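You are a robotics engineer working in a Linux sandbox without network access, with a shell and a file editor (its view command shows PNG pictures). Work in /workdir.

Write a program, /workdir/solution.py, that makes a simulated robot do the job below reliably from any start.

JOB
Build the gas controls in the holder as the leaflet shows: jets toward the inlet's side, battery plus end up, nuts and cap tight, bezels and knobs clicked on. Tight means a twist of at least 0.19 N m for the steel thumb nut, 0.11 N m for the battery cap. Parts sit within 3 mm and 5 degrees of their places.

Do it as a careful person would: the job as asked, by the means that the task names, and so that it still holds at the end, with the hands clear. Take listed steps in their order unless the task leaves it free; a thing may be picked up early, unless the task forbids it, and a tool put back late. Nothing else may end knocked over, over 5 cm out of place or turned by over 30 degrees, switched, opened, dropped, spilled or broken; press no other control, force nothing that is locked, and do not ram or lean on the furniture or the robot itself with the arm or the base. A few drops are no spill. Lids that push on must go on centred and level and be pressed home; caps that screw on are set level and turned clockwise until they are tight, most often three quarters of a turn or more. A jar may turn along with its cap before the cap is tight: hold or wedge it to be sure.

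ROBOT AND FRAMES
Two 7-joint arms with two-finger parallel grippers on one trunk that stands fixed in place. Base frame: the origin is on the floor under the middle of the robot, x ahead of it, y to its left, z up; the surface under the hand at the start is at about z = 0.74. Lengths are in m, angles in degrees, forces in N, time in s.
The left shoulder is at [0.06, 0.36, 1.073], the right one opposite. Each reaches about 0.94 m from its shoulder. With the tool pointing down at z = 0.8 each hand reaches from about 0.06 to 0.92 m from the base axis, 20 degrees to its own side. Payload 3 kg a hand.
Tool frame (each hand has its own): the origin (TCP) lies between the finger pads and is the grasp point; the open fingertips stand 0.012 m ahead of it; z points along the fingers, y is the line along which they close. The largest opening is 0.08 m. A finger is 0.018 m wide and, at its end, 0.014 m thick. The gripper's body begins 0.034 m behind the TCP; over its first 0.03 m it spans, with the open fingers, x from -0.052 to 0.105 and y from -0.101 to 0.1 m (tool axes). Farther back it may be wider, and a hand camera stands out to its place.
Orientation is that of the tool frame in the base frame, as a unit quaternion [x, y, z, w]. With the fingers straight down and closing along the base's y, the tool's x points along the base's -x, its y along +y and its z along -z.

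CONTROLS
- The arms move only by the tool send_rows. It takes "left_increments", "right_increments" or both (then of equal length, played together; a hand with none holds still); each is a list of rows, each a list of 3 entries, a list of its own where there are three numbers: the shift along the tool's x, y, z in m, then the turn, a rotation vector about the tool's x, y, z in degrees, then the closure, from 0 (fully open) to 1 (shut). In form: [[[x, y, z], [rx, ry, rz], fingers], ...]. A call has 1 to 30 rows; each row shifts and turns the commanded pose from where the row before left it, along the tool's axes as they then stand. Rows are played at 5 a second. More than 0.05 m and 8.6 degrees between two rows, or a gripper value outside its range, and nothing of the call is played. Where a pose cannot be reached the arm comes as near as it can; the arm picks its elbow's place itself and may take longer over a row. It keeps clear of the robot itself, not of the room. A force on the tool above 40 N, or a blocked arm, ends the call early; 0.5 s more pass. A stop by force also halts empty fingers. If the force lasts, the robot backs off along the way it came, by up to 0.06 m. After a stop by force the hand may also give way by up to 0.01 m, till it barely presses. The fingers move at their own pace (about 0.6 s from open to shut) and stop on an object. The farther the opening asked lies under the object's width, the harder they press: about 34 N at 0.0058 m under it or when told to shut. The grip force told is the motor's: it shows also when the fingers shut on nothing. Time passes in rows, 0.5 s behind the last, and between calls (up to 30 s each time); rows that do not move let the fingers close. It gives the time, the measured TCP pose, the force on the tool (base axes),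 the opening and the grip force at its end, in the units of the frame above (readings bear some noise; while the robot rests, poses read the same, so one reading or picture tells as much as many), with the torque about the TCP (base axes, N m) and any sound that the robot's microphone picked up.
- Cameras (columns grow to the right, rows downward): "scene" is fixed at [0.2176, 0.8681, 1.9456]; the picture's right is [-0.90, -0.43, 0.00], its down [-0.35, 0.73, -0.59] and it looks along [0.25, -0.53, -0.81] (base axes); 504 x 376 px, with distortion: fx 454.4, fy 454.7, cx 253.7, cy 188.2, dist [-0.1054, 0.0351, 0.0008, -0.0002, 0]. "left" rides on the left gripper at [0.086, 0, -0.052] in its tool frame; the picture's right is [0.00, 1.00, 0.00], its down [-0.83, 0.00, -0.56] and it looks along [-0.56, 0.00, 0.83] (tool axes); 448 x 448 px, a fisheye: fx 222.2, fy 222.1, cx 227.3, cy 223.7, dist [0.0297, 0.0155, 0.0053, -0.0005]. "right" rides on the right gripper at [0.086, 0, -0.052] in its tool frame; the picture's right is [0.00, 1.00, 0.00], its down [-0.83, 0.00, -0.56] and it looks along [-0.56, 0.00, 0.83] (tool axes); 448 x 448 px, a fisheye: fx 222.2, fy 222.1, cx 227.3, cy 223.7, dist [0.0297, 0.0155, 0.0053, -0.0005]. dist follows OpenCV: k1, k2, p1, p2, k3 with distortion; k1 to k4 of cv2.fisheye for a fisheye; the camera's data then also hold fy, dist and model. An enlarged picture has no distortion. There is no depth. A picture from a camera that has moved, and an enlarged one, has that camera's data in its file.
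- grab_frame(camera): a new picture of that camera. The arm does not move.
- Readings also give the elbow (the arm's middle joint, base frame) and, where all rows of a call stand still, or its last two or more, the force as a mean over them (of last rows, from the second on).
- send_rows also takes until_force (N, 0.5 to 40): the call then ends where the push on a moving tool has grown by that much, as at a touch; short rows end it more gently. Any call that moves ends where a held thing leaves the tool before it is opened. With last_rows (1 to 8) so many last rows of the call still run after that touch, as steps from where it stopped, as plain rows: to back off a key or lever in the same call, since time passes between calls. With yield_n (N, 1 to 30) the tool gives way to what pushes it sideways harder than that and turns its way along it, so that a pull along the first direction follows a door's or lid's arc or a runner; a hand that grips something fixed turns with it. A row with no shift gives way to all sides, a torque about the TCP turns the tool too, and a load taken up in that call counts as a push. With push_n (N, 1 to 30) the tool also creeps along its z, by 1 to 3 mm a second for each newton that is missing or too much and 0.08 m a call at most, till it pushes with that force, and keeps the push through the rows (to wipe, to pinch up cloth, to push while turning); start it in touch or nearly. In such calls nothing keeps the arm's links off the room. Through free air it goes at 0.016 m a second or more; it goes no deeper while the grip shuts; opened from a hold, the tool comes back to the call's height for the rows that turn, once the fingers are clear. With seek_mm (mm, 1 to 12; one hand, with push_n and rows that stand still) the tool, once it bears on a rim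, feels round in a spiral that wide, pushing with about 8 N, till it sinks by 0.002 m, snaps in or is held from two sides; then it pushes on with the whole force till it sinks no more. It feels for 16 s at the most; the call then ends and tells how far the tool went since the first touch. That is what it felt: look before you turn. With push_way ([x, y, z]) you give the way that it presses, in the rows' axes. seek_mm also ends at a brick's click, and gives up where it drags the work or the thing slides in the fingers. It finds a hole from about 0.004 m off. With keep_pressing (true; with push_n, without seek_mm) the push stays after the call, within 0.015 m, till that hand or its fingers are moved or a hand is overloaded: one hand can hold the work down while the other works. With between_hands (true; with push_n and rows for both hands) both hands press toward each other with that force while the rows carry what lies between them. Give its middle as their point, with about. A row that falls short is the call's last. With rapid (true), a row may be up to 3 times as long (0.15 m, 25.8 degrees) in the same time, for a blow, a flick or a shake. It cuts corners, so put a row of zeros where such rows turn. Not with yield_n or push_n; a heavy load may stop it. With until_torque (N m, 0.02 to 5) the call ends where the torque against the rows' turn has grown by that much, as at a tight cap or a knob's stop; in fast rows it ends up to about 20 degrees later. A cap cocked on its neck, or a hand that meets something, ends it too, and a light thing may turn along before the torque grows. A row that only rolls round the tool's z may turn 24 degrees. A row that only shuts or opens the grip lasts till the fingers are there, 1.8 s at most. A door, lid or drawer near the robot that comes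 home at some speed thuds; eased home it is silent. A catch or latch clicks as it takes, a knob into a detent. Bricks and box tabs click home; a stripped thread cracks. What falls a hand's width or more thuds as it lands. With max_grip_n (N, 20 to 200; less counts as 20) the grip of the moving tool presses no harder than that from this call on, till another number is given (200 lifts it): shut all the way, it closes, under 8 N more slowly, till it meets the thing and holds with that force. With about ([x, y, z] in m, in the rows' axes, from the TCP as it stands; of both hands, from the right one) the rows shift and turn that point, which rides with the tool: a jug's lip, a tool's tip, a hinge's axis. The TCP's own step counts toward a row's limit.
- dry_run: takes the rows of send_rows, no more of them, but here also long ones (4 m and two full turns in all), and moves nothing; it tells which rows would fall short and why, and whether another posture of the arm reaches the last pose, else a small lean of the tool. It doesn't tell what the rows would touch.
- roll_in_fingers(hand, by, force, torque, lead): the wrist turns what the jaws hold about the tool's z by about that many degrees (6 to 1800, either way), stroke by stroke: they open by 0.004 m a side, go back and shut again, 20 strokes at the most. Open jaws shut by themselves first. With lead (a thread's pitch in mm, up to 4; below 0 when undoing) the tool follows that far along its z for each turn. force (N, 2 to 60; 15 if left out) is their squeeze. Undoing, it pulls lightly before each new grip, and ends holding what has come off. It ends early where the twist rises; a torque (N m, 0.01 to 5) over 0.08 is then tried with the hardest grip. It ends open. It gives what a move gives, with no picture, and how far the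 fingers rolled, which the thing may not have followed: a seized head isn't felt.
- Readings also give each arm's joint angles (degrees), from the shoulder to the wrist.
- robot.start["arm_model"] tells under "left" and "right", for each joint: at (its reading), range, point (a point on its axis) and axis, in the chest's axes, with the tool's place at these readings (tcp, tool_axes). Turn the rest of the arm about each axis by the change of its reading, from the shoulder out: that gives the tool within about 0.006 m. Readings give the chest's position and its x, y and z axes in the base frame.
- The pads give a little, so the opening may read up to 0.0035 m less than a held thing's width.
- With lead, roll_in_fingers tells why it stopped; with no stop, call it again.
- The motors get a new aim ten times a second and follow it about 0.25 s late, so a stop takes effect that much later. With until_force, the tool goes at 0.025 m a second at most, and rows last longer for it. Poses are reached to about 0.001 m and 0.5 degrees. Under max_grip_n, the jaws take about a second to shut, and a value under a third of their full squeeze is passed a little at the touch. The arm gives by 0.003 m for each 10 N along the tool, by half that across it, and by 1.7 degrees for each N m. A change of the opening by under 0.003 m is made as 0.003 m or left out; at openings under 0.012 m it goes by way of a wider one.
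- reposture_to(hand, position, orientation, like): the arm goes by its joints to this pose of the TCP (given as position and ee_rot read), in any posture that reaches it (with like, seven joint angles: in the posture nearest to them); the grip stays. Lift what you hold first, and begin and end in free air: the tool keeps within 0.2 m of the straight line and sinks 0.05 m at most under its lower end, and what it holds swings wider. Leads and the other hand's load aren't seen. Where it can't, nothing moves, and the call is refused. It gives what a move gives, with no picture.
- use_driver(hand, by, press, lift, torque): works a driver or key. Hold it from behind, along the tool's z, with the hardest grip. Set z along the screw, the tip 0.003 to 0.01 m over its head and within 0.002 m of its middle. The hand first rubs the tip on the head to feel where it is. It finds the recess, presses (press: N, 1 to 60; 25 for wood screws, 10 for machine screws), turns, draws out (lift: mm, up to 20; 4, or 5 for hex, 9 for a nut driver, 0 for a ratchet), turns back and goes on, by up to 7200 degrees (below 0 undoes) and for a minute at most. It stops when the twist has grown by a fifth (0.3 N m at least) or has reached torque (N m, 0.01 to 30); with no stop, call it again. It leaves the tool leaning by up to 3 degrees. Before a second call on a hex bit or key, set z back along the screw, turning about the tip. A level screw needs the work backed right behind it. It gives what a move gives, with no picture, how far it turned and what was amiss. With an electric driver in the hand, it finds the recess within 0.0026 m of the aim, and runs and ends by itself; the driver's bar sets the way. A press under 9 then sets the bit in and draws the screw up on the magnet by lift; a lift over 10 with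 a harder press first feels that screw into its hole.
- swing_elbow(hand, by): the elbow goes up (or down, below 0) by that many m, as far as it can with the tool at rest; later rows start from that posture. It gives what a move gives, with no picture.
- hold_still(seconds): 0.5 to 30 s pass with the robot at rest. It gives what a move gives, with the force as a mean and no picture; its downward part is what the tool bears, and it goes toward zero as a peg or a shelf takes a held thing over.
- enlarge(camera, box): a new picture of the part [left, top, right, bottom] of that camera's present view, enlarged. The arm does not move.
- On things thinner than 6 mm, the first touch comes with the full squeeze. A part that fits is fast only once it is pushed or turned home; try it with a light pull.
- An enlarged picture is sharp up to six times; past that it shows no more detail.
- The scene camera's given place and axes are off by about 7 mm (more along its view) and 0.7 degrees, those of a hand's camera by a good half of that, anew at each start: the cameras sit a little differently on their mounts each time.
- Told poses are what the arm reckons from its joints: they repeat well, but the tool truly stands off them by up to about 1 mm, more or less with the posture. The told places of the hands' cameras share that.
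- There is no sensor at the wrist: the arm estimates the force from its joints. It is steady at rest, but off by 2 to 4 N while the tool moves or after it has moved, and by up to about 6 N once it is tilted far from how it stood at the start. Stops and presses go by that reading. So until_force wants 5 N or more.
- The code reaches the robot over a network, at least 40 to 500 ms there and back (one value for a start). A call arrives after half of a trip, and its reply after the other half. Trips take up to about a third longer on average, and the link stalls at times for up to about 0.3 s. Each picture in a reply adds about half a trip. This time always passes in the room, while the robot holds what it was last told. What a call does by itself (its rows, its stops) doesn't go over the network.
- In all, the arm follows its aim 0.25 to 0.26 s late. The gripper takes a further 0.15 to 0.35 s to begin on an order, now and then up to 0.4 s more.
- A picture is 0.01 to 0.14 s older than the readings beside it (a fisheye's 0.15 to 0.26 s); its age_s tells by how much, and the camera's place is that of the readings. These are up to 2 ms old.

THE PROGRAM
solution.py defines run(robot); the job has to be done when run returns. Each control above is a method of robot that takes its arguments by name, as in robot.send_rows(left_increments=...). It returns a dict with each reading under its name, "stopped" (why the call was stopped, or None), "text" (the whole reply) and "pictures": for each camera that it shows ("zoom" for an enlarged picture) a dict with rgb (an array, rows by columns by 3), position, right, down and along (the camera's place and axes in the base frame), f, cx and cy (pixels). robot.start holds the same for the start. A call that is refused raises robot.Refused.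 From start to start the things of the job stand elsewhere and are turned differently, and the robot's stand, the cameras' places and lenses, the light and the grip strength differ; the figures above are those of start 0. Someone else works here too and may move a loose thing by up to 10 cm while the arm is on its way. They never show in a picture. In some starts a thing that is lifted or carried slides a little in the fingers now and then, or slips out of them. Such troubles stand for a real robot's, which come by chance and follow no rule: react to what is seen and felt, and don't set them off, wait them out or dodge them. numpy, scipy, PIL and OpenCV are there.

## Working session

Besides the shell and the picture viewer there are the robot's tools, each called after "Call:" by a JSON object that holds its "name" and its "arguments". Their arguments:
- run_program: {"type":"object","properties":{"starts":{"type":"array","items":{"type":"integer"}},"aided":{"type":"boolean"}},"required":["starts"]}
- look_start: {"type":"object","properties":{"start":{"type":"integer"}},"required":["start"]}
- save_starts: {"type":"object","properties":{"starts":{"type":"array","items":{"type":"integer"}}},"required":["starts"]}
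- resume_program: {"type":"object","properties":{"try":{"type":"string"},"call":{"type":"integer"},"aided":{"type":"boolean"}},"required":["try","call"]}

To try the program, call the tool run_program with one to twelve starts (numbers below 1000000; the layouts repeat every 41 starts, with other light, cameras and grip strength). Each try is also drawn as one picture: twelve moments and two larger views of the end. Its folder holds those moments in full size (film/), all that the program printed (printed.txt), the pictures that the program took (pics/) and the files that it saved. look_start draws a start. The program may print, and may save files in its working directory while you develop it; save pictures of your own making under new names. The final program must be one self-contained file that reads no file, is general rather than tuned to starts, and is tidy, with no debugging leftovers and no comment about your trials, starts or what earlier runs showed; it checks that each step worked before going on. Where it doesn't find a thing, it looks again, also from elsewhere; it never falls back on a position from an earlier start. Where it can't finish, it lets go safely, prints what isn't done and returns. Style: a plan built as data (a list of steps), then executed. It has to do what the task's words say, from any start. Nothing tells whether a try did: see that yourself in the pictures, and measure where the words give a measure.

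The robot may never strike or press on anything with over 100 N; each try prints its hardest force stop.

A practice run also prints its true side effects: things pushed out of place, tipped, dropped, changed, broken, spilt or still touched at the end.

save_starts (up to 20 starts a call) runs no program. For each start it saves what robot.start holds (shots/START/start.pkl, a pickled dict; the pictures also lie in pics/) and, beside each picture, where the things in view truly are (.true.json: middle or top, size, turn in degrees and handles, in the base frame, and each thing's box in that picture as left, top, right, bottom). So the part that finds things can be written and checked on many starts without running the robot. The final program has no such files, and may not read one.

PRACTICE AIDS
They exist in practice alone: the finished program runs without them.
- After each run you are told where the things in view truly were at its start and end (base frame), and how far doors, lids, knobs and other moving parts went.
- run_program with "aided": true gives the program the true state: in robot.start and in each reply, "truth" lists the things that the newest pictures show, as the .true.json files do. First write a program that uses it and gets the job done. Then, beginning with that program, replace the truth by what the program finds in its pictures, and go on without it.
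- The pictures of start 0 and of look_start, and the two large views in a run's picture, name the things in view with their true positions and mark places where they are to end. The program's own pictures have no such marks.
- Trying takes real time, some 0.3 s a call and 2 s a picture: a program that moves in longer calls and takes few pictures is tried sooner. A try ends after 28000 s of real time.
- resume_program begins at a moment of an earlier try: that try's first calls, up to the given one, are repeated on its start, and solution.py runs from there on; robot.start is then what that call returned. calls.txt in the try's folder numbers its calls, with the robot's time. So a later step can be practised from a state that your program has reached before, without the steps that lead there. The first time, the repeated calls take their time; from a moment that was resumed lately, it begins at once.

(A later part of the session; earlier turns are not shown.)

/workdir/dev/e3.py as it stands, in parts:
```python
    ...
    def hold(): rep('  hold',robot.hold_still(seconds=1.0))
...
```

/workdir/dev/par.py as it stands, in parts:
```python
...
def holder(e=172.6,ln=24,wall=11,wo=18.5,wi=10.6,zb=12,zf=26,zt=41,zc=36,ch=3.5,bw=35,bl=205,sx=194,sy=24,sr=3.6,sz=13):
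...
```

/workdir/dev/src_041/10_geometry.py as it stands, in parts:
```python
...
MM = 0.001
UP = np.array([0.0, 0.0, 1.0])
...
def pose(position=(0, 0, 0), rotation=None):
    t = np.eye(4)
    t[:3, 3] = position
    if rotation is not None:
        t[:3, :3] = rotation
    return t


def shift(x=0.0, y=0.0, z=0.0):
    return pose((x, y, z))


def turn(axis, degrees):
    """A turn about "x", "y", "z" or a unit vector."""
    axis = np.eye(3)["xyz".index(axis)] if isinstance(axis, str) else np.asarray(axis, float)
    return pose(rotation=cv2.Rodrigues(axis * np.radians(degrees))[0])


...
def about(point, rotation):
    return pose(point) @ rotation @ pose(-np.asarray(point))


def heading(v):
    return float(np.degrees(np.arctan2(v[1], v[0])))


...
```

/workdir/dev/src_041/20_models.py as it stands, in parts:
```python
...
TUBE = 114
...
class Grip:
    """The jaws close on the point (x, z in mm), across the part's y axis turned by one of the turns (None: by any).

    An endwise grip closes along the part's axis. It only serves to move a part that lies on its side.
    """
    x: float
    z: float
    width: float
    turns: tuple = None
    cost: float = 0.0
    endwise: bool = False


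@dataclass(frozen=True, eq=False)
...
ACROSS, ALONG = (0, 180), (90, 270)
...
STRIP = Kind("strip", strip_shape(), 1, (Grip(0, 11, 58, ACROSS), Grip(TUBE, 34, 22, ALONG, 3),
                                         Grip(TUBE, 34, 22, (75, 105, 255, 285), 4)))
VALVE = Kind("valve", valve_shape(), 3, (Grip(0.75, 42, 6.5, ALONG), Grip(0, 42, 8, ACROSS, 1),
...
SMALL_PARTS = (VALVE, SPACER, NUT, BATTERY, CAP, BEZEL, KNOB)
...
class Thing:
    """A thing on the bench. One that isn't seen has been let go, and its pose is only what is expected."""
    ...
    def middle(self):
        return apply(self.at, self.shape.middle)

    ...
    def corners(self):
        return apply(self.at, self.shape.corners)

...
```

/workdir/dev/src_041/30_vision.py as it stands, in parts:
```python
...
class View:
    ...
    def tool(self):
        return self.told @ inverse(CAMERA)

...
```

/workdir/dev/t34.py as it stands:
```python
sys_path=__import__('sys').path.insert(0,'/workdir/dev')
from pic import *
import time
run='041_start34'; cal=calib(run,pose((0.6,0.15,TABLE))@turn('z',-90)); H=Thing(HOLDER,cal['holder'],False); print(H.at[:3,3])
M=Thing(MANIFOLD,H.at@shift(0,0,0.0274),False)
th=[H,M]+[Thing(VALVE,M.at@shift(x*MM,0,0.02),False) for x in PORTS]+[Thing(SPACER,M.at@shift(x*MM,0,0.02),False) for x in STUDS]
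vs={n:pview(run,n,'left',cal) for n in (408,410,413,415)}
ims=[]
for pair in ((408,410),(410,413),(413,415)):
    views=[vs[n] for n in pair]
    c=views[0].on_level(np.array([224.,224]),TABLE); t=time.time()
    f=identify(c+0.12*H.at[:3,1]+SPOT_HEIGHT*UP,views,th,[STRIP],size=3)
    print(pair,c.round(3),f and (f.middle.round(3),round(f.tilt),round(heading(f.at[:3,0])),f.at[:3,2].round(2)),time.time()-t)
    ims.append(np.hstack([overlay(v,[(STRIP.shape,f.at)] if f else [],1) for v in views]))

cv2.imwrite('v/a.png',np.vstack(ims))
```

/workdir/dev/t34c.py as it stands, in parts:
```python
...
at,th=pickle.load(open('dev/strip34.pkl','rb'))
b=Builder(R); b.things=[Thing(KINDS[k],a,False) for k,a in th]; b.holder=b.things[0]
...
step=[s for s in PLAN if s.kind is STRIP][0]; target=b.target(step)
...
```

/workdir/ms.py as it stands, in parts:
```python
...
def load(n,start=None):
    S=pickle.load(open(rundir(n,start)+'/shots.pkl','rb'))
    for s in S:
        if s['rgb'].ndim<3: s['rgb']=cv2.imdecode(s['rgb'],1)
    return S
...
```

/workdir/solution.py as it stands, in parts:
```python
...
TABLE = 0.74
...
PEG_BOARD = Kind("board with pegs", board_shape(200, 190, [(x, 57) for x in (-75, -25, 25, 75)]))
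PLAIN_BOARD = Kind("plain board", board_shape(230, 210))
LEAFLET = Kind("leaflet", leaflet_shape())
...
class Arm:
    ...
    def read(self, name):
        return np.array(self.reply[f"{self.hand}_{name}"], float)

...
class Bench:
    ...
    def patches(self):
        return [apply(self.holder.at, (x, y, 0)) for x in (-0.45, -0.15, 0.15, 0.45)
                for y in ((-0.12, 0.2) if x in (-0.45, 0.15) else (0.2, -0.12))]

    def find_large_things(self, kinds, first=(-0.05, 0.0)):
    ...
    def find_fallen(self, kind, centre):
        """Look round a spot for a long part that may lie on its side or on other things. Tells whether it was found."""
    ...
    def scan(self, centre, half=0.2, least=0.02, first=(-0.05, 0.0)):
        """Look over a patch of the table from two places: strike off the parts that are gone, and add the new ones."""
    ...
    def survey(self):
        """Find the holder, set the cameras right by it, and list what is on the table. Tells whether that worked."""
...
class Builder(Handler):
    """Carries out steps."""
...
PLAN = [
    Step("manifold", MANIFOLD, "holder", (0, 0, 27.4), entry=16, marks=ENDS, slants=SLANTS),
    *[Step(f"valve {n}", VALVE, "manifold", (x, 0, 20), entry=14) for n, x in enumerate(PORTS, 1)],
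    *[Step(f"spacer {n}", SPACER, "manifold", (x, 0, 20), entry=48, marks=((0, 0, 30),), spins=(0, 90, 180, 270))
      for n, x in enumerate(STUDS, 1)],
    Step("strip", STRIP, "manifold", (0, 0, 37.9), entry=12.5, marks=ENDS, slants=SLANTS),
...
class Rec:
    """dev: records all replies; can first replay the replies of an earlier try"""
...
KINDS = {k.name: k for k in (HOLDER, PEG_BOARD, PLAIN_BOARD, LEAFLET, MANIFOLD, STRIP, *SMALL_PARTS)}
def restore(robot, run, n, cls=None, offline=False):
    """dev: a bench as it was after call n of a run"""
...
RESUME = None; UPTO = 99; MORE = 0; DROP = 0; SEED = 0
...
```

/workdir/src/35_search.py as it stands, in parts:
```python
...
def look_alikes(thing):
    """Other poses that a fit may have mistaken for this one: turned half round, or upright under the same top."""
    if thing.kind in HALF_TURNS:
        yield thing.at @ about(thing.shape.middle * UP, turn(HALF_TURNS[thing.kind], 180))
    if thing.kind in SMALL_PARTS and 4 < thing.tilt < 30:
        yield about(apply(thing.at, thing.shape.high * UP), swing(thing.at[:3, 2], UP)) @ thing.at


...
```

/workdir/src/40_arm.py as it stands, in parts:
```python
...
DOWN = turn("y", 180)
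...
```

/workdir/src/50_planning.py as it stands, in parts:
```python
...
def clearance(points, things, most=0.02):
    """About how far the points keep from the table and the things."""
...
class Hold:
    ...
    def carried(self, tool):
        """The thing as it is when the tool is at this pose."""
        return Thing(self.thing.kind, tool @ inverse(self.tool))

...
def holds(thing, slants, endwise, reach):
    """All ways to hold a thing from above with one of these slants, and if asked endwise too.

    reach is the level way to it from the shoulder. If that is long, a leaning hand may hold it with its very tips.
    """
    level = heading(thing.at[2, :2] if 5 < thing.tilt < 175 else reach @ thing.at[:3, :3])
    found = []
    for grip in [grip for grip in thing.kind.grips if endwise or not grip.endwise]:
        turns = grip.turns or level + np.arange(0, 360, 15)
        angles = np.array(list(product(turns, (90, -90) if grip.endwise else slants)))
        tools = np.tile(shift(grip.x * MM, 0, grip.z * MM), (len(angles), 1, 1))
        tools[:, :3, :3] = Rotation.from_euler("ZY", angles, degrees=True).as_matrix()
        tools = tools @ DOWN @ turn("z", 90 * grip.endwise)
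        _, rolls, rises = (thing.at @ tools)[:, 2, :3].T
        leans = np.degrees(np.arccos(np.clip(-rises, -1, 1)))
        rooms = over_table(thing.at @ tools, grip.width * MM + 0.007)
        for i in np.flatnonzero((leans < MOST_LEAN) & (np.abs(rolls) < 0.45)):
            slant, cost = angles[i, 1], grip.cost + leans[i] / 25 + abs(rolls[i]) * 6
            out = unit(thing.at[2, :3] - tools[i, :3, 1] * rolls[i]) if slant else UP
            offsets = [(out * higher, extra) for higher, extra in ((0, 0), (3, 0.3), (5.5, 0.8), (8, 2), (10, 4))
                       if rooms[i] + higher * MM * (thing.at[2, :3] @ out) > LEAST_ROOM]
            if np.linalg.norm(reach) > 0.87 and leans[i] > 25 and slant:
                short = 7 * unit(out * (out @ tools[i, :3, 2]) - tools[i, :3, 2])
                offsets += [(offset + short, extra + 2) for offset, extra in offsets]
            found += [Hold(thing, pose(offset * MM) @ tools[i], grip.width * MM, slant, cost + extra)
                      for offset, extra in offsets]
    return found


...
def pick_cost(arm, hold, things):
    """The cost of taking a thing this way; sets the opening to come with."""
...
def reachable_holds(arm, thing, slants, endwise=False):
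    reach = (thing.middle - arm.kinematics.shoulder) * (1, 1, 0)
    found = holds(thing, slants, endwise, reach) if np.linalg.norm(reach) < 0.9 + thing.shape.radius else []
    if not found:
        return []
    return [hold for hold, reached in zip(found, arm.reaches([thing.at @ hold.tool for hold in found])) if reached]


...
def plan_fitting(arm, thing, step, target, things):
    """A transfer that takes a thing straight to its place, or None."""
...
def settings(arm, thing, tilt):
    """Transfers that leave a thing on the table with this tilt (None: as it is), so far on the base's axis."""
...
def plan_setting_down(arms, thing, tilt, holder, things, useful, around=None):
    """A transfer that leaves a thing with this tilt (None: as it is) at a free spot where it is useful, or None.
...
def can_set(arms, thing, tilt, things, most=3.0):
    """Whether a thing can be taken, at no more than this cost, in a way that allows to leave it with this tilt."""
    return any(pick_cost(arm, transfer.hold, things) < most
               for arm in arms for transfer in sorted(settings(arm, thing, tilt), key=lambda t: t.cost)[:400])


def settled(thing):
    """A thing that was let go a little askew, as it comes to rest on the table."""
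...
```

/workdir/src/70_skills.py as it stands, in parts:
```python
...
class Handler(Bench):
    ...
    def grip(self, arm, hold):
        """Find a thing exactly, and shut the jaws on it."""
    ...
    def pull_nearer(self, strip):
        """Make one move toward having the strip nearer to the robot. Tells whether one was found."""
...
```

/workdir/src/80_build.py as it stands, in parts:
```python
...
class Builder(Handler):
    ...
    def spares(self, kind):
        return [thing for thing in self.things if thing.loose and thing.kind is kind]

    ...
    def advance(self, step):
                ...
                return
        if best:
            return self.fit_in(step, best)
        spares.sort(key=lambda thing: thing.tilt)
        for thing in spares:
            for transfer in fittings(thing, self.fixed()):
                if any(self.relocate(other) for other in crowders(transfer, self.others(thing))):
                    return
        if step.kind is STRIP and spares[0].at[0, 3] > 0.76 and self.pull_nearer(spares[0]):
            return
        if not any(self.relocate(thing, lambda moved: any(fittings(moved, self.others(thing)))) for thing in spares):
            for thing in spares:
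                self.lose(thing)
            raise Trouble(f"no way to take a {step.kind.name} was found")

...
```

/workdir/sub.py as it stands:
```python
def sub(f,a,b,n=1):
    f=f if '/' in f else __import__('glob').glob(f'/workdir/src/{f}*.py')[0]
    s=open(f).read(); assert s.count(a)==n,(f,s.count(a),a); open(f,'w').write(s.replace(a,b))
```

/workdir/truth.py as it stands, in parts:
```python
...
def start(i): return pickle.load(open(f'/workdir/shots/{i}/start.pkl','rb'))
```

```bash
cd /workdir && cat > dev/e46.py <<'E'
from sub import sub
sub('35', '''    if thing.kind in SMALL_PARTS and 4 < thing.tilt < 30:
''', '''    if thing.kind is STRIP and thing.tilt > 45:
        yield from (thing.at @ about(0.01 * UP, turn(axis, 180)) for axis in "xy")
    if thing.kind in SMALL_PARTS and 4 < thing.tilt < 30:
''')
sub('20', '''    An endwise grip closes along the part's axis. It only serves to move a part that lies on its side.
''', '''    An endwise grip closes along the part's axis. It only serves to move a part that lies on its side.
    The hand stops short of the point by short mm.
''')
sub('20', "    endwise: bool = False\n", "    endwise: bool = False\n    short: float = 0.0\n")
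sub('20', '''                                         Grip(TUBE, 34, 22, (75, 105, 255, 285), 4)))''', '''                                         Grip(TUBE, 34, 22, (75, 105, 255, 285), 4),
                                         Grip(0, 10.3, 20.6, ALONG, endwise=True, short=23)))''')
sub('50', '''        tools = tools @ DOWN @ turn("z", 90 * grip.endwise)
''', '''        tools = tools @ DOWN @ turn("z", 90 * grip.endwise) @ shift(0, 0, -grip.short * MM)
''')
sub('80', "if step.kind is STRIP and spares[0].at[0, 3] > 0.76 and self.pull_nearer(spares[0]):", "if step.kind is STRIP and spares[0].tilt < 45 and spares[0].at[0, 3] > 0.76 and self.pull_nearer(spares[0]):")
E
./py dev/e46.py && ./mkgo && awk 'length>120' src/*.py; (./py dev/t34.py > /tmp/t34.out 2>&1 &) ; ./py dev/t34c.py; cat /tmp/t34.out; cat dev/go.py dev/exp.py
```

```text
2638 solution.py
true left 1 []
true right 1 []
  -> none 0.28136110305786133
  as is -> none 65.06969571113586
tube away left 0 []
tube away right 0 []
  -> none 0.31116795539855957
  as is -> none 33.93296527862549
near side left 0 []
near side right 0 []
  -> none 0.21250486373901367
  as is -> none 62.367361068725586
near away left 1 []
near away right 0 []
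  -> none 0.19664287567138672
  as is -> none 24.035186052322388
[0.5878 0.1368 0.7383]
(408, 410) [0.591 0.139 0.74 ] (array([0.741, 0.148, 0.769]), 95, -79, array([-0.98, -0.19, -0.09])) 15.151074171066284
(410, 413) [0.59  0.139 0.74 ] (array([0.741, 0.148, 0.769]), 94, -79, array([-0.98, -0.19, -0.08])) 14.443984508514404
(413, 415) [0.588 0.14  0.74 ] (array([0.741, 0.148, 0.768]), 94, -79, array([-0.98, -0.19, -0.07])) 14.435721397399902


def stress(b, robot):
    """dev: lets go of carried parts at random places, to practise the recovery"""
    rng = np.random.default_rng(int(abs(robot.start['right_position'][0] * 1e4) + abs(robot.start['pictures']['scene']['rgb'][::9, ::9].astype(int).sum()) + SEED))
    done = Counter()
    def hook(arm):
        move = arm.move
        def moved(*goals, **k):
            h = arm.held
            if h and not getattr(h, 'flown', 0) and (len(goals) >= 3):
                h.flown = 1; p = DROP * (h.thing.kind is not MANIFOLD)
                if rng.random() < p and done[b.step.name] < 1:
                    done[b.step.name] += 1
                    poses = arm.path(goals, 0.04); cut = int(len(poses) * rng.random() ** 0.45)
                    if cut > 22: arm.follow(poses[:cut - 20]); poses = poses[cut - 20:]; cut = 20
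                    batch = (poses + poses[-1:] * 8)[:cut + 3]; batch += batch[-1:] * 3; rows = arm.rows(batch)
                    for row in rows[f'{arm.hand}_increments'][max(cut - 1, 0):]: row[2] = float(np.clip(1 - (h.width + 0.016) / OPEN, 0, 1))
                    arm.reply = arm.call('send_rows', **rows); arm.aim = arm.measured; arm.opening = min(h.width + 0.016, OPEN)
                    r = robot.grab_frame(camera='scene')
                    print(robot.n, 'DROP', h.thing.kind.name, (apply(inverse(b.holder.at), arm.aim[:3, 3]) * 1000).round())
                    raise Trouble('test drop')
            return move(*goals, **k)
        arm.move = moved
    for arm in b.arms: hook(arm)


def is_start(robot, *numbers):
    return any(np.allclose(pickle.load(open(f'/workdir/shots/{n}/start.pkl', 'rb'))['pictures']['scene']['position'], robot.start['pictures']['scene']['position']) for n in numbers)


def flip_down(b, thing):
    src = open('/workdir/src/70_skills.py').read(); src = src[src.index('    def turn_over'):src.index('    def drag(')]
    src = src.replace('thing, 180, others', 'thing, 0, others').replace('rest, 0, others', 'rest, 180, others').replace('pose(spot)', 'pose(spot + thing.shape.high[2] * UP) @ turn("x", 180)')
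    space = dict(globals()); exec('if 1:\n' + src, space); return space['turn_over'](b, thing)


def run(robot):
    if RESUME: robot, b = restore(robot, *RESUME, Builder)
    else: robot = Rec(robot); b = Builder(robot)
    DEV['rec'] = robot; DEV['more'] = MORE; DEV['troubles'] = []
    if RESUME and os.path.exists('/workdir/dev/fix.py'): exec(open('/workdir/dev/fix.py').read(), globals(), locals())
    out = sys.stdout; sys.stdout = open('full.txt', 'w', buffering=1)
    def guarded(f):
        def g(*a):
            try: return f(*a)
            except Trouble as t:
                DEV['troubles'].append(f'{robot.n} {a[0].name if a else ""}: {str(t)[:90]}'); print(robot.n, 'TROUBLE', [f.name for f in traceback.extract_tb(t.__traceback__)][1:])
                if len(DEV['troubles']) - DEV['base'] >= 8: raise SystemError('too many troubles')
                raise
        return g
    b.advance = guarded(b.advance); b.empty_hands = guarded(b.empty_hands); DEV['base'] = 0
    if DROP: stress(b, robot)
    try:
        if not RESUME:
            assert b.survey(); print('missing', [k.name for k in b.missing(list(LARGE_THINGS) + list(SMALL_PARTS))])
            for t in b.things: print(t.kind.name, t.middle.round(4), 'tilt %.0f yaw %.0f' % (t.tilt, heading(t.at[:3, 0])))
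        trace('mark', b)
        if MORE == 2 and not RESUME:
            try: experiment(b, robot)
            except Trouble as t: print('EXPERIMENT TROUBLE', t); traceback.print_exc(file=sys.stdout)
        for step in PLAN[:UPTO]:
            if step.name not in b.built:
                DEV['base'] = len(DEV['troubles'])
                if not b.carry_out(step):
                    print('FAILED', step.name, file=out)
                    if not (DROP and PLAN.index(step) > 8): break
                trace('mark', b)
        b.withdraw()
    except Exception: traceback.print_exc(file=sys.stdout); traceback.print_exc(limit=-1, file=out)
    sys.stdout = out
    print('built', len(b.built), 'real %.0f' % (time.time() - robot.t0), '; '.join(t for t in DEV['troubles'] if 'test drop' not in t)); robot.save()


def topple(b, way):
    A = 55 if way > 0 else 70
    bar = b.spares(MANIFOLD)[0]; transfers = []
    def motion(a): return shift(0, 0, 6 * MM + (0.022 * abs(a) / 85 if way < 0 else 0)) @ about(apply(bar.at, 0.01 * UP), turn(bar.at[:3, 0], way * a))
    for arm in b.arms:
        for hold in reachable_holds(arm, Thing(BY_A_STUD, bar.at), np.arange(-55, 56, 5.0)):
            hold.thing, tool = bar, motion(A) @ bar.at @ hold.tool
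            if angle_between(tool[:3, 2], -UP) < 56 and over_table(tool, 0.02) > 0.002 and (way > 0 or hold.tool[0, 3] < 0): transfers.append(Transfer(arm, hold, tool, hold.cost))
    t = cheapest(transfers, b.others(bar), lambda t: hand_cost(t.arm, t.tool, 0.02, b.others(bar)))
    trace('relocate', t); tool = b.grip(t.arm, t.hold)
    print('topple', t.arm.follow([motion(a) @ tool for a in np.linspace(0, A, 28)]))
    b.let_go(t.arm, 0.02); bar.at = motion(A) @ bar.at; b.lose(bar)


def perch(b, kind, carrier, place):
    for thing in sorted(b.spares(kind), key=lambda t: t.tilt):
        t = plan_taking(b.arms, thing, 0, b.others(thing))
        if t:
            at = carrier.at @ pose(np.array(place) * MM); at = pose(at[:3, 3], thing.at[:3, :3])
            trace('relocate', t); b.take(t.arm, t.hold); b.put_down(t.arm, at, at); print('PERCHED', kind.name, thing.middle)
            if thing in b.things: b.lose(thing)
            print('missing', [k.name for k in b.missing(SMALL_PARTS)], [t.middle for t in b.spares(kind)])
            return


def experiment(b, robot):
    if is_start(robot, 8, 14):
        print('FLIP', any(flip_down(b, t) for t in b.spares(BEZEL) if t.tilt < 10))
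        for t in b.spares(BEZEL):
            if t.tilt > 135: print('FLIP BACK', b.relocate(t), [round(t.tilt) for t in b.spares(BEZEL)])
    if is_start(robot, 21, 22, 7, 25, 28): topple(b, 1)
```

```bash
cd /workdir && sed -n '1,/^step=/p' dev/t34c.py > dev/t34d.py && cat >> dev/t34d.py <<'E'
S=Thing(STRIP,at); others=list(b.things)
for arm in b.arms:
    trs=settings(arm,S,None); print(arm.hand,len(trs),[(round(pick_cost(arm,x.hold,others),1),x.hold.slant,x.hold.width,round(x.cost,1)) for x in trs][:14])
S=settled(S); print(S.tilt)
for x,y,yaw in ((0.45,0.1,0),(0.45,0.1,180),(0.45,-0.1,0),(0.45,0.1,90),(0.45,0.1,-90),(0.7,0.1,90),(0.45,0.1,45)):
    M=Thing(STRIP,pose((x,y,0))@turn('z',yaw+79)@pose(-S.middle*(1,1,0))@S.at)
    for arm in b.arms:
        hs=reachable_holds(arm,M,np.arange(-55,56,5.)); trs=settings(arm,M,0)
        print((x,y,yaw),arm.hand,len(holds(M,np.arange(-55,56,5.),False,UP)),len(hs),len(trs),[(round(pick_cost(arm,t.hold,[b.holder]),1),t.hold.slant) for t in trs][:8])
E
./py dev/t34d.py
```

```text
left 158 [(inf, np.float64(60.0), 0.022, np.float64(6.0)), (inf, np.float64(60.0), 0.022, np.float64(6.3)), (inf, np.float64(60.0), 0.022, np.float64(6.8)), (inf, np.float64(60.0), 0.022, np.float64(8.0)), (inf, np.float64(60.0), 0.022, np.float64(10.0)), (0.0, np.float64(70.0), 0.022, np.float64(5.2)), (0.0, np.float64(70.0), 0.022, np.float64(5.5)), (0.0, np.float64(70.0), 0.022, np.float64(6.0)), (0.0, np.float64(70.0), 0.022, np.float64(7.2)), (0.0, np.float64(70.0), 0.022, np.float64(9.2)), (0.0, np.float64(80.0), 0.022, np.float64(4.4)), (0.0, np.float64(80.0), 0.022, np.float64(4.7)), (0.0, np.float64(80.0), 0.022, np.float64(5.2)), (0.0, np.float64(80.0), 0.022, np.float64(6.4))]
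right 112 [(inf, np.float64(60.0), 0.022, np.float64(5.9)), (inf, np.float64(60.0), 0.022, np.float64(6.2)), (inf, np.float64(60.0), 0.022, np.float64(6.7)), (inf, np.float64(60.0), 0.022, np.float64(7.9)), (inf, np.float64(60.0), 0.022, np.float64(9.9)), (0.0, np.float64(70.0), 0.022, np.float64(5.1)), (0.0, np.float64(70.0), 0.022, np.float64(5.4)), (0.0, np.float64(70.0), 0.022, np.float64(5.9)), (0.0, np.float64(70.0), 0.022, np.float64(7.1)), (0.0, np.float64(70.0), 0.022, np.float64(9.1)), (0.0, np.float64(80.0), 0.022, np.float64(4.3)), (0.0, np.float64(80.0), 0.022, np.float64(4.6)), (0.0, np.float64(80.0), 0.022, np.float64(5.1)), (0.0, np.float64(80.0), 0.022, np.float64(6.3))]
90.00000000000013
(0.45, 0.1, 0) left 158 69 9 [(inf, np.float64(-35.0)), (inf, np.float64(-35.0)), (inf, np.float64(-35.0)), (inf, np.float64(-35.0)), (inf, np.float64(-35.0)), (inf, np.float64(55.0)), (inf, np.float64(55.0)), (inf, np.float64(55.0))]
(0.45, 0.1, 0) right 158 73 19 [(inf, np.float64(50.0)), (inf, np.float64(55.0)), (inf, np.float64(55.0)), (inf, np.float64(55.0)), (inf, np.float64(55.0)), (inf, np.float64(55.0)), (inf, np.float64(-35.0)), (inf, np.float64(-35.0))]
(0.45, 0.1, 180) left 158 24 4 [(inf, np.float64(55.0)), (inf, np.float64(55.0)), (inf, np.float64(55.0)), (inf, np.float64(55.0))]
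(0.45, 0.1, 180) right 158 36 6 [(inf, np.float64(50.0)), (inf, np.float64(55.0)), (inf, np.float64(55.0)), (inf, np.float64(55.0)), (inf, np.float64(55.0)), (inf, np.float64(55.0))]
(0.45, -0.1, 0) left 158 29 4 [(inf, np.float64(55.0)), (inf, np.float64(55.0)), (inf, np.float64(55.0)), (inf, np.float64(55.0))]
(0.45, -0.1, 0) right 158 79 19 [(inf, np.float64(50.0)), (inf, np.float64(55.0)), (inf, np.float64(55.0)), (inf, np.float64(55.0)), (inf, np.float64(55.0)), (inf, np.float64(55.0)), (inf, np.float64(-35.0)), (inf, np.float64(-35.0))]
(0.45, 0.1, 90) left 158 79 19 [(inf, np.float64(50.0)), (inf, np.float64(55.0)), (inf, np.float64(55.0)), (inf, np.float64(55.0)), (inf, np.float64(55.0)), (inf, np.float64(55.0)), (inf, np.float64(-35.0)), (inf, np.float64(-35.0))]
(0.45, 0.1, 90) right 158 40 10 [(inf, np.float64(50.0)), (inf, np.float64(55.0)), (inf, np.float64(55.0)), (inf, np.float64(55.0)), (inf, np.float64(55.0)), (inf, np.float64(55.0)), (inf, np.float64(55.0)), (inf, np.float64(55.0))]
(0.45, 0.1, -90) left 158 35 0 []
(0.45, 0.1, -90) right 158 29 0 []
(0.7, 0.1, 90) left 158 19 9 [(inf, np.float64(55.0)), (inf, np.float64(55.0)), (inf, np.float64(55.0)), (inf, np.float64(55.0)), (inf, np.float64(55.0)), (inf, np.float64(55.0)), (inf, np.float64(55.0)), (inf, np.float64(55.0))]
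(0.7, 0.1, 90) right 158 0 0 []
(0.45, 0.1, 45) left 158 75 15 [(inf, np.float64(50.0)), (inf, np.float64(55.0)), (inf, np.float64(55.0)), (inf, np.float64(55.0)), (inf, np.float64(55.0)), (inf, np.float64(55.0)), (inf, np.float64(-35.0)), (inf, np.float64(-35.0))]
(0.45, 0.1, 45) right 158 79 19 [(inf, np.float64(50.0)), (inf, np.float64(55.0)), (inf, np.float64(55.0)), (inf, np.float64(55.0)), (inf, np.float64(55.0)), (inf, np.float64(55.0)), (inf, np.float64(-35.0)), (inf, np.float64(-35.0))]
```

```bash
cd /workdir && cat > dev/e47.py <<'E'
from sub import sub
sub('20', '''                                         Grip(TUBE, 34, 22, (75, 105, 255, 285), 4),
''', '''                                         Grip(TUBE, 34, 22, (75, 105, 255, 285), 4), Grip(TUBE, 38, 22, ALONG, 7),
''')
E
./py dev/e47.py && ./mkgo && awk 'length>120' src/*.py; grep -h "fit strip\|strip.*slant" runs/03[5-9]_*/full.txt runs/040_*/full.txt | cut -c1-150 | sort | uniq | head -70 | awk '{print}' | cut -c1-130 | head -40; ./py dev/t34c.py
```

```text
2638 solution.py
== 307 fit strip right cost 3.3 from [0.778 0.039 0.762] tilt 0 hold [114.   0.  34.] slant 0 yaw 3 lean 0 -> [ 0.588 -0.077  0.83
== 313 fit strip right cost 4.4 from [0.837 0.089 0.761] tilt 0 hold [114.   0.  37.] slant -20 yaw 3 lean 20 -> [ 0.639 -0.027  0
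== 317 fit strip right cost 4.4 from [0.838 0.089 0.762] tilt 0 hold [114.   0.  37.] slant -20 yaw 3 lean 20 -> [ 0.64  -0.027  0
== 326 fit strip left cost 3.7 from [0.791 0.129 0.762] tilt 0 hold [114.   0.  34.] slant -10 yaw -2 lean 10 -> [0.589 0.022 0.83
== 326 fit strip right cost 3.2 from [ 0.777 -0.014  0.761] tilt 0 hold [114.   0.  34.] slant 0 yaw -2 lean 0 -> [ 0.589 -0.177  
== 330 fit strip right cost 3.6 from [ 0.853 -0.038  0.761] tilt 0 hold [114.   0.  34.] slant -10 yaw 1 lean 10 -> [ 0.64  -0.178
== 332 fit strip left cost 8.9 from [0.85  0.124 0.761] tilt 0 hold [114.  -0.  44.] slant -20 yaw -17 lean 20 -> [ 0.64  -0.027  
== 336 fit strip right cost 3.2 from [ 0.747 -0.048  0.761] tilt 0 hold [114.   0.  34.] slant 0 yaw -3 lean 0 -> [ 0.54  -0.177  
== 337 fit strip right cost 3.2 from [ 0.741 -0.077  0.761] tilt 0 hold [114.   0.  34.] slant 0 yaw -0 lean 0 -> [ 0.54  -0.177  
== 345 fit strip left cost 4.4 from [0.833 0.121 0.762] tilt 0 hold [114.   0.  37.] slant -20 yaw -7 lean 20 -> [ 0.638 -0.028  0
== 356 fit strip right cost 3.3 from [0.753 0.019 0.762] tilt 0 hold [114.   0.  34.] slant 0 yaw -1 lean 0 -> [ 0.539 -0.077  0.8
== 363 fit strip left cost 4.3 from [0.829 0.017 0.761] tilt 0 hold [114.   0.  34.] slant -10 yaw -0 lean 10 -> [ 0.639 -0.127  0
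== 363 fit strip right cost 3.3 from [0.754 0.017 0.762] tilt 0 hold [114.   0.  34.] slant 0 yaw 1 lean 0 -> [ 0.538 -0.127  0.83
== 369 fit strip right cost 3.2 from [ 0.791 -0.005  0.761] tilt 0 hold [114.   0.  34.] slant 0 yaw 4 lean 0 -> [ 0.589 -0.129  0
== 372 fit strip right cost 3.3 from [0.734 0.035 0.762] tilt 0 hold [114.   0.  34.] slant 0 yaw -3 lean 0 -> [ 0.539 -0.077  0.8
== 381 fit strip left cost 4.4 from [0.832 0.121 0.762] tilt 0 hold [114.   0.  37.] slant -20 yaw -7 lean 20 -> [ 0.64  -0.027  0
== 385 fit strip right cost 3.2 from [ 0.719 -0.046  0.762] tilt 0 hold [114.   0.  34.] slant 0 yaw -1 lean 0 -> [ 0.539 -0.179  
== 385 fit strip right cost 3.2 from [ 0.778 -0.016  0.762] tilt 0 hold [114.   0.  34.] slant 0 yaw -3 lean 0 -> [ 0.589 -0.128  
== 387 fit strip right cost 3.2 from [ 0.823 -0.012  0.762] tilt 0 hold [114.   0.  34.] slant 0 yaw -0 lean 0 -> [ 0.638 -0.127  
== 388 fit strip right cost 3.3 from [0.754 0.019 0.762] tilt 0 hold [114.   0.  34.] slant 0 yaw -1 lean 0 -> [ 0.539 -0.077  0.8
== 392 fit strip right cost 4.9 from [0.864 0.045 0.762] tilt 0 hold [114.   0.  37.] slant -20 yaw -11 lean 20 -> [ 0.687 -0.077 
== 411 fit strip right cost 3.2 from [ 0.719 -0.045  0.761] tilt 0 hold [114.   0.  34.] slant 0 yaw -1 lean 0 -> [ 0.54  -0.178  
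== 411 relocate strip right cost 3.2 from [0.737 0.128 0.762] tilt 0 hold [114.   0.  34.] slant 0.0 yaw 2 lean 0 -> [0.396 0.135 
== 413 fit strip right cost 2.4 from [0.732 0.069 0.761] tilt 0 hold [ 0.   0.  16.5] slant 0 yaw 93 lean 0 -> [0.539 0.087 0.821]
== 414 fit strip right cost 4.4 from [0.87  0.064 0.762] tilt 0 hold [114.   0.  37.] slant -20 yaw -11 lean 20 -> [ 0.689 -0.027 
== 419 fit strip right cost 4.4 from [0.869 0.065 0.762] tilt 0 hold [114.   0.  37.] slant -20 yaw -11 lean 20 -> [ 0.689 -0.026 
== 420 fit strip left cost 3.7 from [0.792 0.128 0.762] tilt 0 hold [114.   0.  34.] slant -10 yaw -2 lean 10 -> [0.59  0.023 0.83
== 420 fit strip right cost 3.3 from [0.752 0.083 0.762] tilt 0 hold [114.   0.  34.] slant 0 yaw -1 lean 0 -> [ 0.541 -0.028  0.8
== 427 fit strip right cost 4.3 from [ 0.893 -0.017  0.761] tilt 0 hold [114.   0.  37.] slant -20 yaw -4 lean 20 -> [ 0.689 -0.12
== 427 fit strip right cost 4.4 from [0.837 0.062 0.761] tilt 0 hold [114.   0.  37.] slant -20 yaw 0 lean 20 -> [ 0.639 -0.027  0
== 427 fit strip right cost 4.4 from [0.871 0.064 0.762] tilt 0 hold [114.   0.  37.] slant -20 yaw -11 lean 20 -> [ 0.689 -0.027 
== 429 fit strip right cost 3.2 from [ 0.778 -0.071  0.762] tilt 0 hold [114.   0.  34.] slant 0 yaw -2 lean 0 -> [ 0.589 -0.178  
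== 432 fit strip left cost 3.3 from [0.723 0.135 0.762] tilt 0 hold [114.   0.  34.] slant 0 yaw 0 lean 0 -> [0.539 0.022 0.838] y
== 436 fit strip right cost 3.3 from [0.752 0.082 0.762] tilt 0 hold [114.   0.  34.] slant 0 yaw -0 lean 0 -> [ 0.539 -0.027  0.8
== 442 fit strip right cost 3.3 from [0.793 0.019 0.762] tilt 0 hold [114.   0.  34.] slant 0 yaw -3 lean 0 -> [ 0.589 -0.076  0.8
== 445 fit strip left cost 3.3 from [0.725 0.136 0.762] tilt 0 hold [114.   0.  34.] slant 0 yaw 0 lean 0 -> [0.54  0.023 0.839] y
== 451 fit strip right cost 3.7 from [0.835 0.061 0.762] tilt 0 hold [114.   0.  34.] slant -10 yaw -4 lean 10 -> [ 0.638 -0.078  
== 457 fit strip right cost 3.3 from [0.794 0.019 0.762] tilt 0 hold [114.   0.  34.] slant 0 yaw -2 lean 0 -> [ 0.589 -0.076  0.8
== 463 fit strip left cost 3.3 from [0.747 0.142 0.762] tilt 0 hold [114.   0.  34.] slant 0 yaw -2 lean 0 -> [0.539 0.021 0.839] 
== 480 fit strip left cost 3.3 from [0.725 0.136 0.762] tilt 0 hold [114.   0.  34.] slant 0 yaw 0 lean 0 -> [0.54  0.023 0.839] y
true left 2 []
true right 2 []
  -> none 0.38074731826782227
  as is -> left 90 [0.     0.023  0.0103] 1.1 [0.333 0.082 0.77 ] 94 -49 0.8465170860290527
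tube away left 0 []
tube away right 0 []
  -> none 0.17748236656188965
  as is -> left -90 [0.     0.023  0.0103] 1.2 [ 0.389 -0.224  0.77 ] 94 101 0.5312111377716064
near side left 0 []
near side right 0 []
  -> none 0.16956520080566406
  as is -> right 90.0 [0.114 0.    0.034] 3.6 [0.393 0.112 0.77 ] 94 -49 0.838519811630249
near away left 2 []
near away right 0 []
  -> none 0.20071768760681152
  as is -> right 90 [0.     0.023  0.0103] 1.1 [0.352 0.08  0.77 ] 94 71 1.148942470550537
```

```bash
cd /workdir && cat dev/rec.py | sed -n 1,80p; sed -n 395,412p runs/041_start34/calls.txt | cut -c1-200; ls runs/041_start34
```

```text
import pickle, os, glob, time, traceback, sys
np.set_printoptions(suppress=True, linewidth=200, precision=4)
class Rec:
    """dev: records all replies; can first replay the replies of an earlier try"""
    def __init__(s, robot, replay=None, upto=0):
        s._r = robot; s.log = []; s.Refused = robot.Refused if robot else RuntimeError; s.old = []; s.upto = 0; s.t0 = time.time()
        s.start = robot.start if robot else None; s.states = {}
        if replay:
            s.old = pickle.load(open(replay, 'rb')); s.upto = upto or len(s.old) - 1; s.start = s.unpack(s.old[0][2])
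        s.log.append(('start', {}, s.pack(s.start)))
    @staticmethod
    def pack(r):
        r = dict(r); r['pictures'] = {k: {**p, 'rgb': cv2.imencode('.png', p['rgb'])[1]} for k, p in r.get('pictures', {}).items()}; return r
    @staticmethod
    def unpack(r):
        r = dict(r); r['pictures'] = {k: {**p, 'rgb': cv2.imdecode(p['rgb'], 1)} for k, p in r.get('pictures', {}).items()}; return r
    @property
    def n(s): return len(s.log) - 1
    def __getattr__(s, name):
        def call(**k):
            i = len(s.log)
            if i <= s.upto:
                assert s.old[i][0] == name, f'replay differs at {i}: {s.old[i][0]} vs {name}'
                s.log.append(s.old[i]); return s.unpack(s.old[i][2])
            if s._r is None: raise SystemExit('end of replay')
            r = getattr(s._r, name)(**k); s.log.append((name, k, s.pack(r)))
            return r
        return call
    def mark(s, bench):
        s.states[s.n] = dict(things=[(t.kind.name, t.at.copy(), t.loose) for t in bench.things],
            built={k: bench.things.index(t) for k, t in getattr(bench, 'built', {}).items() if t in bench.things},
            arms=[dict(mount=a.mount, grey=a.grey, aim=a.aim, opening=a.opening, bias=a.bias.copy(), reply={k: v for k, v in a.reply.items() if k != 'pictures'}) for a in bench.arms])
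    def save(s, **more):
        if s._r is not None:
            pickle.dump(s.log, open('log.pkl', 'wb')); pickle.dump(s.states, open('states.pkl', 'wb'))
            for k, v in more.items(): pickle.dump(v, open(k + '.pkl', 'wb'))
KINDS = {k.name: k for k in (HOLDER, PEG_BOARD, PLAIN_BOARD, LEAFLET, MANIFOLD, STRIP, *SMALL_PARTS)}
def restore(robot, run, n, cls=None, offline=False):
    """dev: a bench as it was after call n of a run"""
    d = f'/workdir/runs/{run}/'
    rec = Rec(robot, d + 'log.pkl', n); rec.log = rec.old[:n + 1]
    if offline: rec.upto = len(rec.old) - 1
    states = pickle.load(open(d + 'states.pkl', 'rb')); st = states[n]; rec.states = {k: v for k, v in states.items() if k <= n}
    bench = (cls or Bench)(rec)
    bench.things = [Thing(KINDS[k], at, loose) for k, at, loose in st['things']]; bench.holder = bench.things[0]
    bench.built = {k: bench.things[i] for k, i in st['built'].items()}
    for a, v in zip(bench.arms, st['arms']): a.__dict__.update(v)
    return rec, bench
395 912.1 s send_rows
396 912.3 s enlarge
397 915.8 s send_rows
398 915.9 s enlarge
399 919.5 s send_rows
400 919.6 s enlarge
401 923.8 s send_rows
402 929.9 s send_rows
403 930.8 s swing_elbow
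404 932.3 s send_rows
405 932.4 s enlarge
406 936.1 s send_rows
407 936.2 s enlarge
408 939.8 s send_rows
409 940.0 s enlarge
410 943.5 s send_rows
411 943.6 s enlarge
412 955.7 s send_rows
calls.txt
film
film.png
pics
printed.txt
solution.py
```

```bash
cd /workdir && cat > dev/e48.py <<'E'
from sub import sub
sub('50', "            if clearance(body.skin + 0.01 * UP, things) > 8 * MM:\n", "            if body.corners[:, 0].min() > 0.27 and clearance(body.skin + 0.01 * UP, things) > 8 * MM:\n")
E
./py dev/e48.py && ./mkgo && sed -n '1,/^step=/p' dev/t34c.py > dev/t34e.py && cat >> dev/t34e.py <<'E'
for name,A in (('true',at),('tube away',about(Thing(STRIP,at).middle,turn('z',180))@at),('near side',shift(-0.27,0)@at)):
    S=Thing(STRIP,A); others=list(b.things); print(name)
    def fittings(thing): return filter(None,(plan_fitting(arm,thing,step,target,others) for arm in b.arms))
    for k in range(3):
        t=time.time()
        T=plan_setting_down(b.arms,S,0,H,others,lambda m:any(fittings(m))) or plan_setting_down(b.arms,S,None,H,others,lambda m:can_set(b.arms,m,0,others,1.5)) or plan_setting_down(b.arms,S,None,H,others,lambda m:can_set(b.arms,m,0,others,3))
        if not T: print('  none',time.time()-t); break
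        body=T.hold.carried(T.tool); print('  ->',T.arm.hand,T.hold.slant,T.hold.tool[:3,3],round(T.cost,1),body.middle.round(3),round(body.tilt),round(heading(body.at[:3,0])),round(time.time()-t,1))
        S=settled(body)
        if S.tilt<10: break
E
./py dev/t34e.py
```

```text
2638 solution.py
true
  -> left 90 [0.     0.023  0.0103] 1.2 [0.393 0.112 0.77 ] 94 -49 0.5
  -> left -35.0 [0.114 0.    0.038] 12.6 [ 0.378 -0.082  0.762] 0 -90 0.4
tube away
  -> left -90 [0.     0.023  0.0103] 1.2 [ 0.389 -0.224  0.77 ] 94 101 0.4
  -> right -35.0 [0.114 0.    0.038] 11.3 [0.413 0.208 0.762] 0 -120 0.4
near side
  -> right 90.0 [0.114 0.    0.034] 3.6 [0.393 0.112 0.77 ] 94 -49 0.7
  -> left -35.0 [0.114 0.    0.038] 12.6 [ 0.378 -0.082  0.762] 0 -90 0.4
```

```bash
cd /workdir && python3 - <<'E'
s=open('dev/go.py').read()
s=s.replace('''    if RESUME: robot, b = restore(robot, *RESUME, Builder)
''','''    special = not RESUME and robot.start.get('t', 0) > 100
    if RESUME: robot, b = restore(robot, *RESUME, Builder)
    elif special:
        robot = Rec(robot); robot.start = pickle.load(open('/workdir/shots/34/start.pkl', 'rb')); b = Builder(robot)
        cal = pickle.load(open('/workdir/dev/cal_041_start34.pkl', 'rb')); r = robot.hold_still(seconds=0.5)
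        for a in b.arms: a.mount, a.grey = cal[a.hand]; a.reply = r; a.aim = a.measured
        b.things = [Thing(KINDS[k], at, False) for k, at in pickle.load(open('/workdir/dev/strip34.pkl', 'rb'))[1]]; b.holder = b.things[0]
        b.built = {s.name: t for s, t in zip(PLAN, b.things[1:])}
''')
s=s.replace('''        if not RESUME:
            assert b.survey()''','''        if special:
            b.find_large_things([LEAFLET, PEG_BOARD, PLAIN_BOARD]); print('fallen', b.find_fallen(STRIP, b.holder.at[:3, 3] * (1, 1, 0) + TABLE * UP))
            for centre in b.patches():
                with suppress(Trouble): b.scan(centre)
            for t in b.things: print(t.kind.name, t.middle.round(4), 'tilt %.0f yaw %.0f' % (t.tilt, heading(t.at[:3, 0])))
        elif not RESUME:
            assert b.survey()''')
s=s.replace("for step in PLAN[:UPTO]:","for step in PLAN[:7 if special else UPTO]:")
open('dev/go.py','w').write(s)
E
./mkgo && python3 -c "
import importlib.util as u;s=u.spec_from_file_location('s','solution.py');m=u.module_from_spec(s);import sys;sys.modules['s']=m;s.loader.exec_module(m);print('ok')"; cp -r src dev/src_042
```

```text
2650 solution.py
ok
```

Call:
{"name": "resume_program", "arguments": {"try": "041_start34", "call": 411}}

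```text
start 34: the program ran to its end; ended at 1536 s after 308 calls; force stops 0; side effects: none; picture: runs/043_start34/film.png
truly, at the start (base frame, m): gas manifold middle [0.685, 0.153, 0.774], turned 86.0 degrees; control strip middle [0.799, 0.162, 0.762], turned -90.0 degrees; gas valve middle [0.83, 0.418, 0.779], turned 51.0 degrees; gas valve middle [0.52, 0.152, 0.779], turned -43.0 degrees; gas valve middle [0.593, 0.461, 0.793], turned 115.0 degrees; white spacer middle [0.76, 0.388, 0.758], turned -24.0 degrees; white spacer middle [0.525, 0.539, 0.758], turned 167.0 degrees; teal battery middle [0.59, -0.377, 0.765], turned -116.0 degrees; black bezel middle [0.539, -0.057, 0.75], turned 160.0 degrees; small silver knob middle [0.822, -0.19, 0.753], turned 52.0 degrees; black bezel middle [0.801, -0.103, 0.747], turned -167.0 degrees; small silver knob middle [0.664, -0.104, 0.767], turned -120.0 degrees; black bezel middle [0.507, -0.261, 0.747], turned 153.0 degrees; small silver knob middle [0.795, -0.279, 0.753], turned -40.0 degrees; steel thumb nut middle [0.585, 0.591, 0.747], turned -101.0 degrees; steel thumb nut middle [0.7, 0.595, 0.747], turned -3.0 degrees
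truly, at the end (base frame, m): gas manifold middle [0.601, 0.136, 0.801], turned -90.0 degrees; control strip middle [0.589, 0.137, 0.821], turned -90.0 degrees; gas valve middle [0.6, 0.081, 0.812], turned -90.0 degrees; gas valve middle [0.6, 0.241, 0.812], turned -90.0 degrees; gas valve middle [0.601, 0.161, 0.812], turned -90.0 degrees; white spacer middle [0.589, -0.024, 0.805], turned -112.0 degrees; white spacer middle [0.589, 0.296, 0.805], turned 55.0 degrees; teal battery middle [0.59, -0.377, 0.765], turned -116.0 degrees; black bezel middle [0.38, 0.148, 0.747], turned -137.0 degrees; small silver knob middle [0.822, -0.19, 0.753], turned 52.0 degrees; black bezel middle [0.801, -0.103, 0.747], turned -167.0 degrees; small silver knob middle [0.664, -0.104, 0.767], turned -120.0 degrees; black bezel middle [0.507, -0.261, 0.747], turned 153.0 degrees; small silver knob middle [0.795, -0.279, 0.753], turned -40.0 degrees; steel thumb nut middle [0.585, 0.591, 0.747], turned -101.0 degrees; steel thumb nut middle [0.7, 0.595, 0.747], turned -3.0 degrees
built 7 real 588 252 strip: it slipped out of the left hand
```

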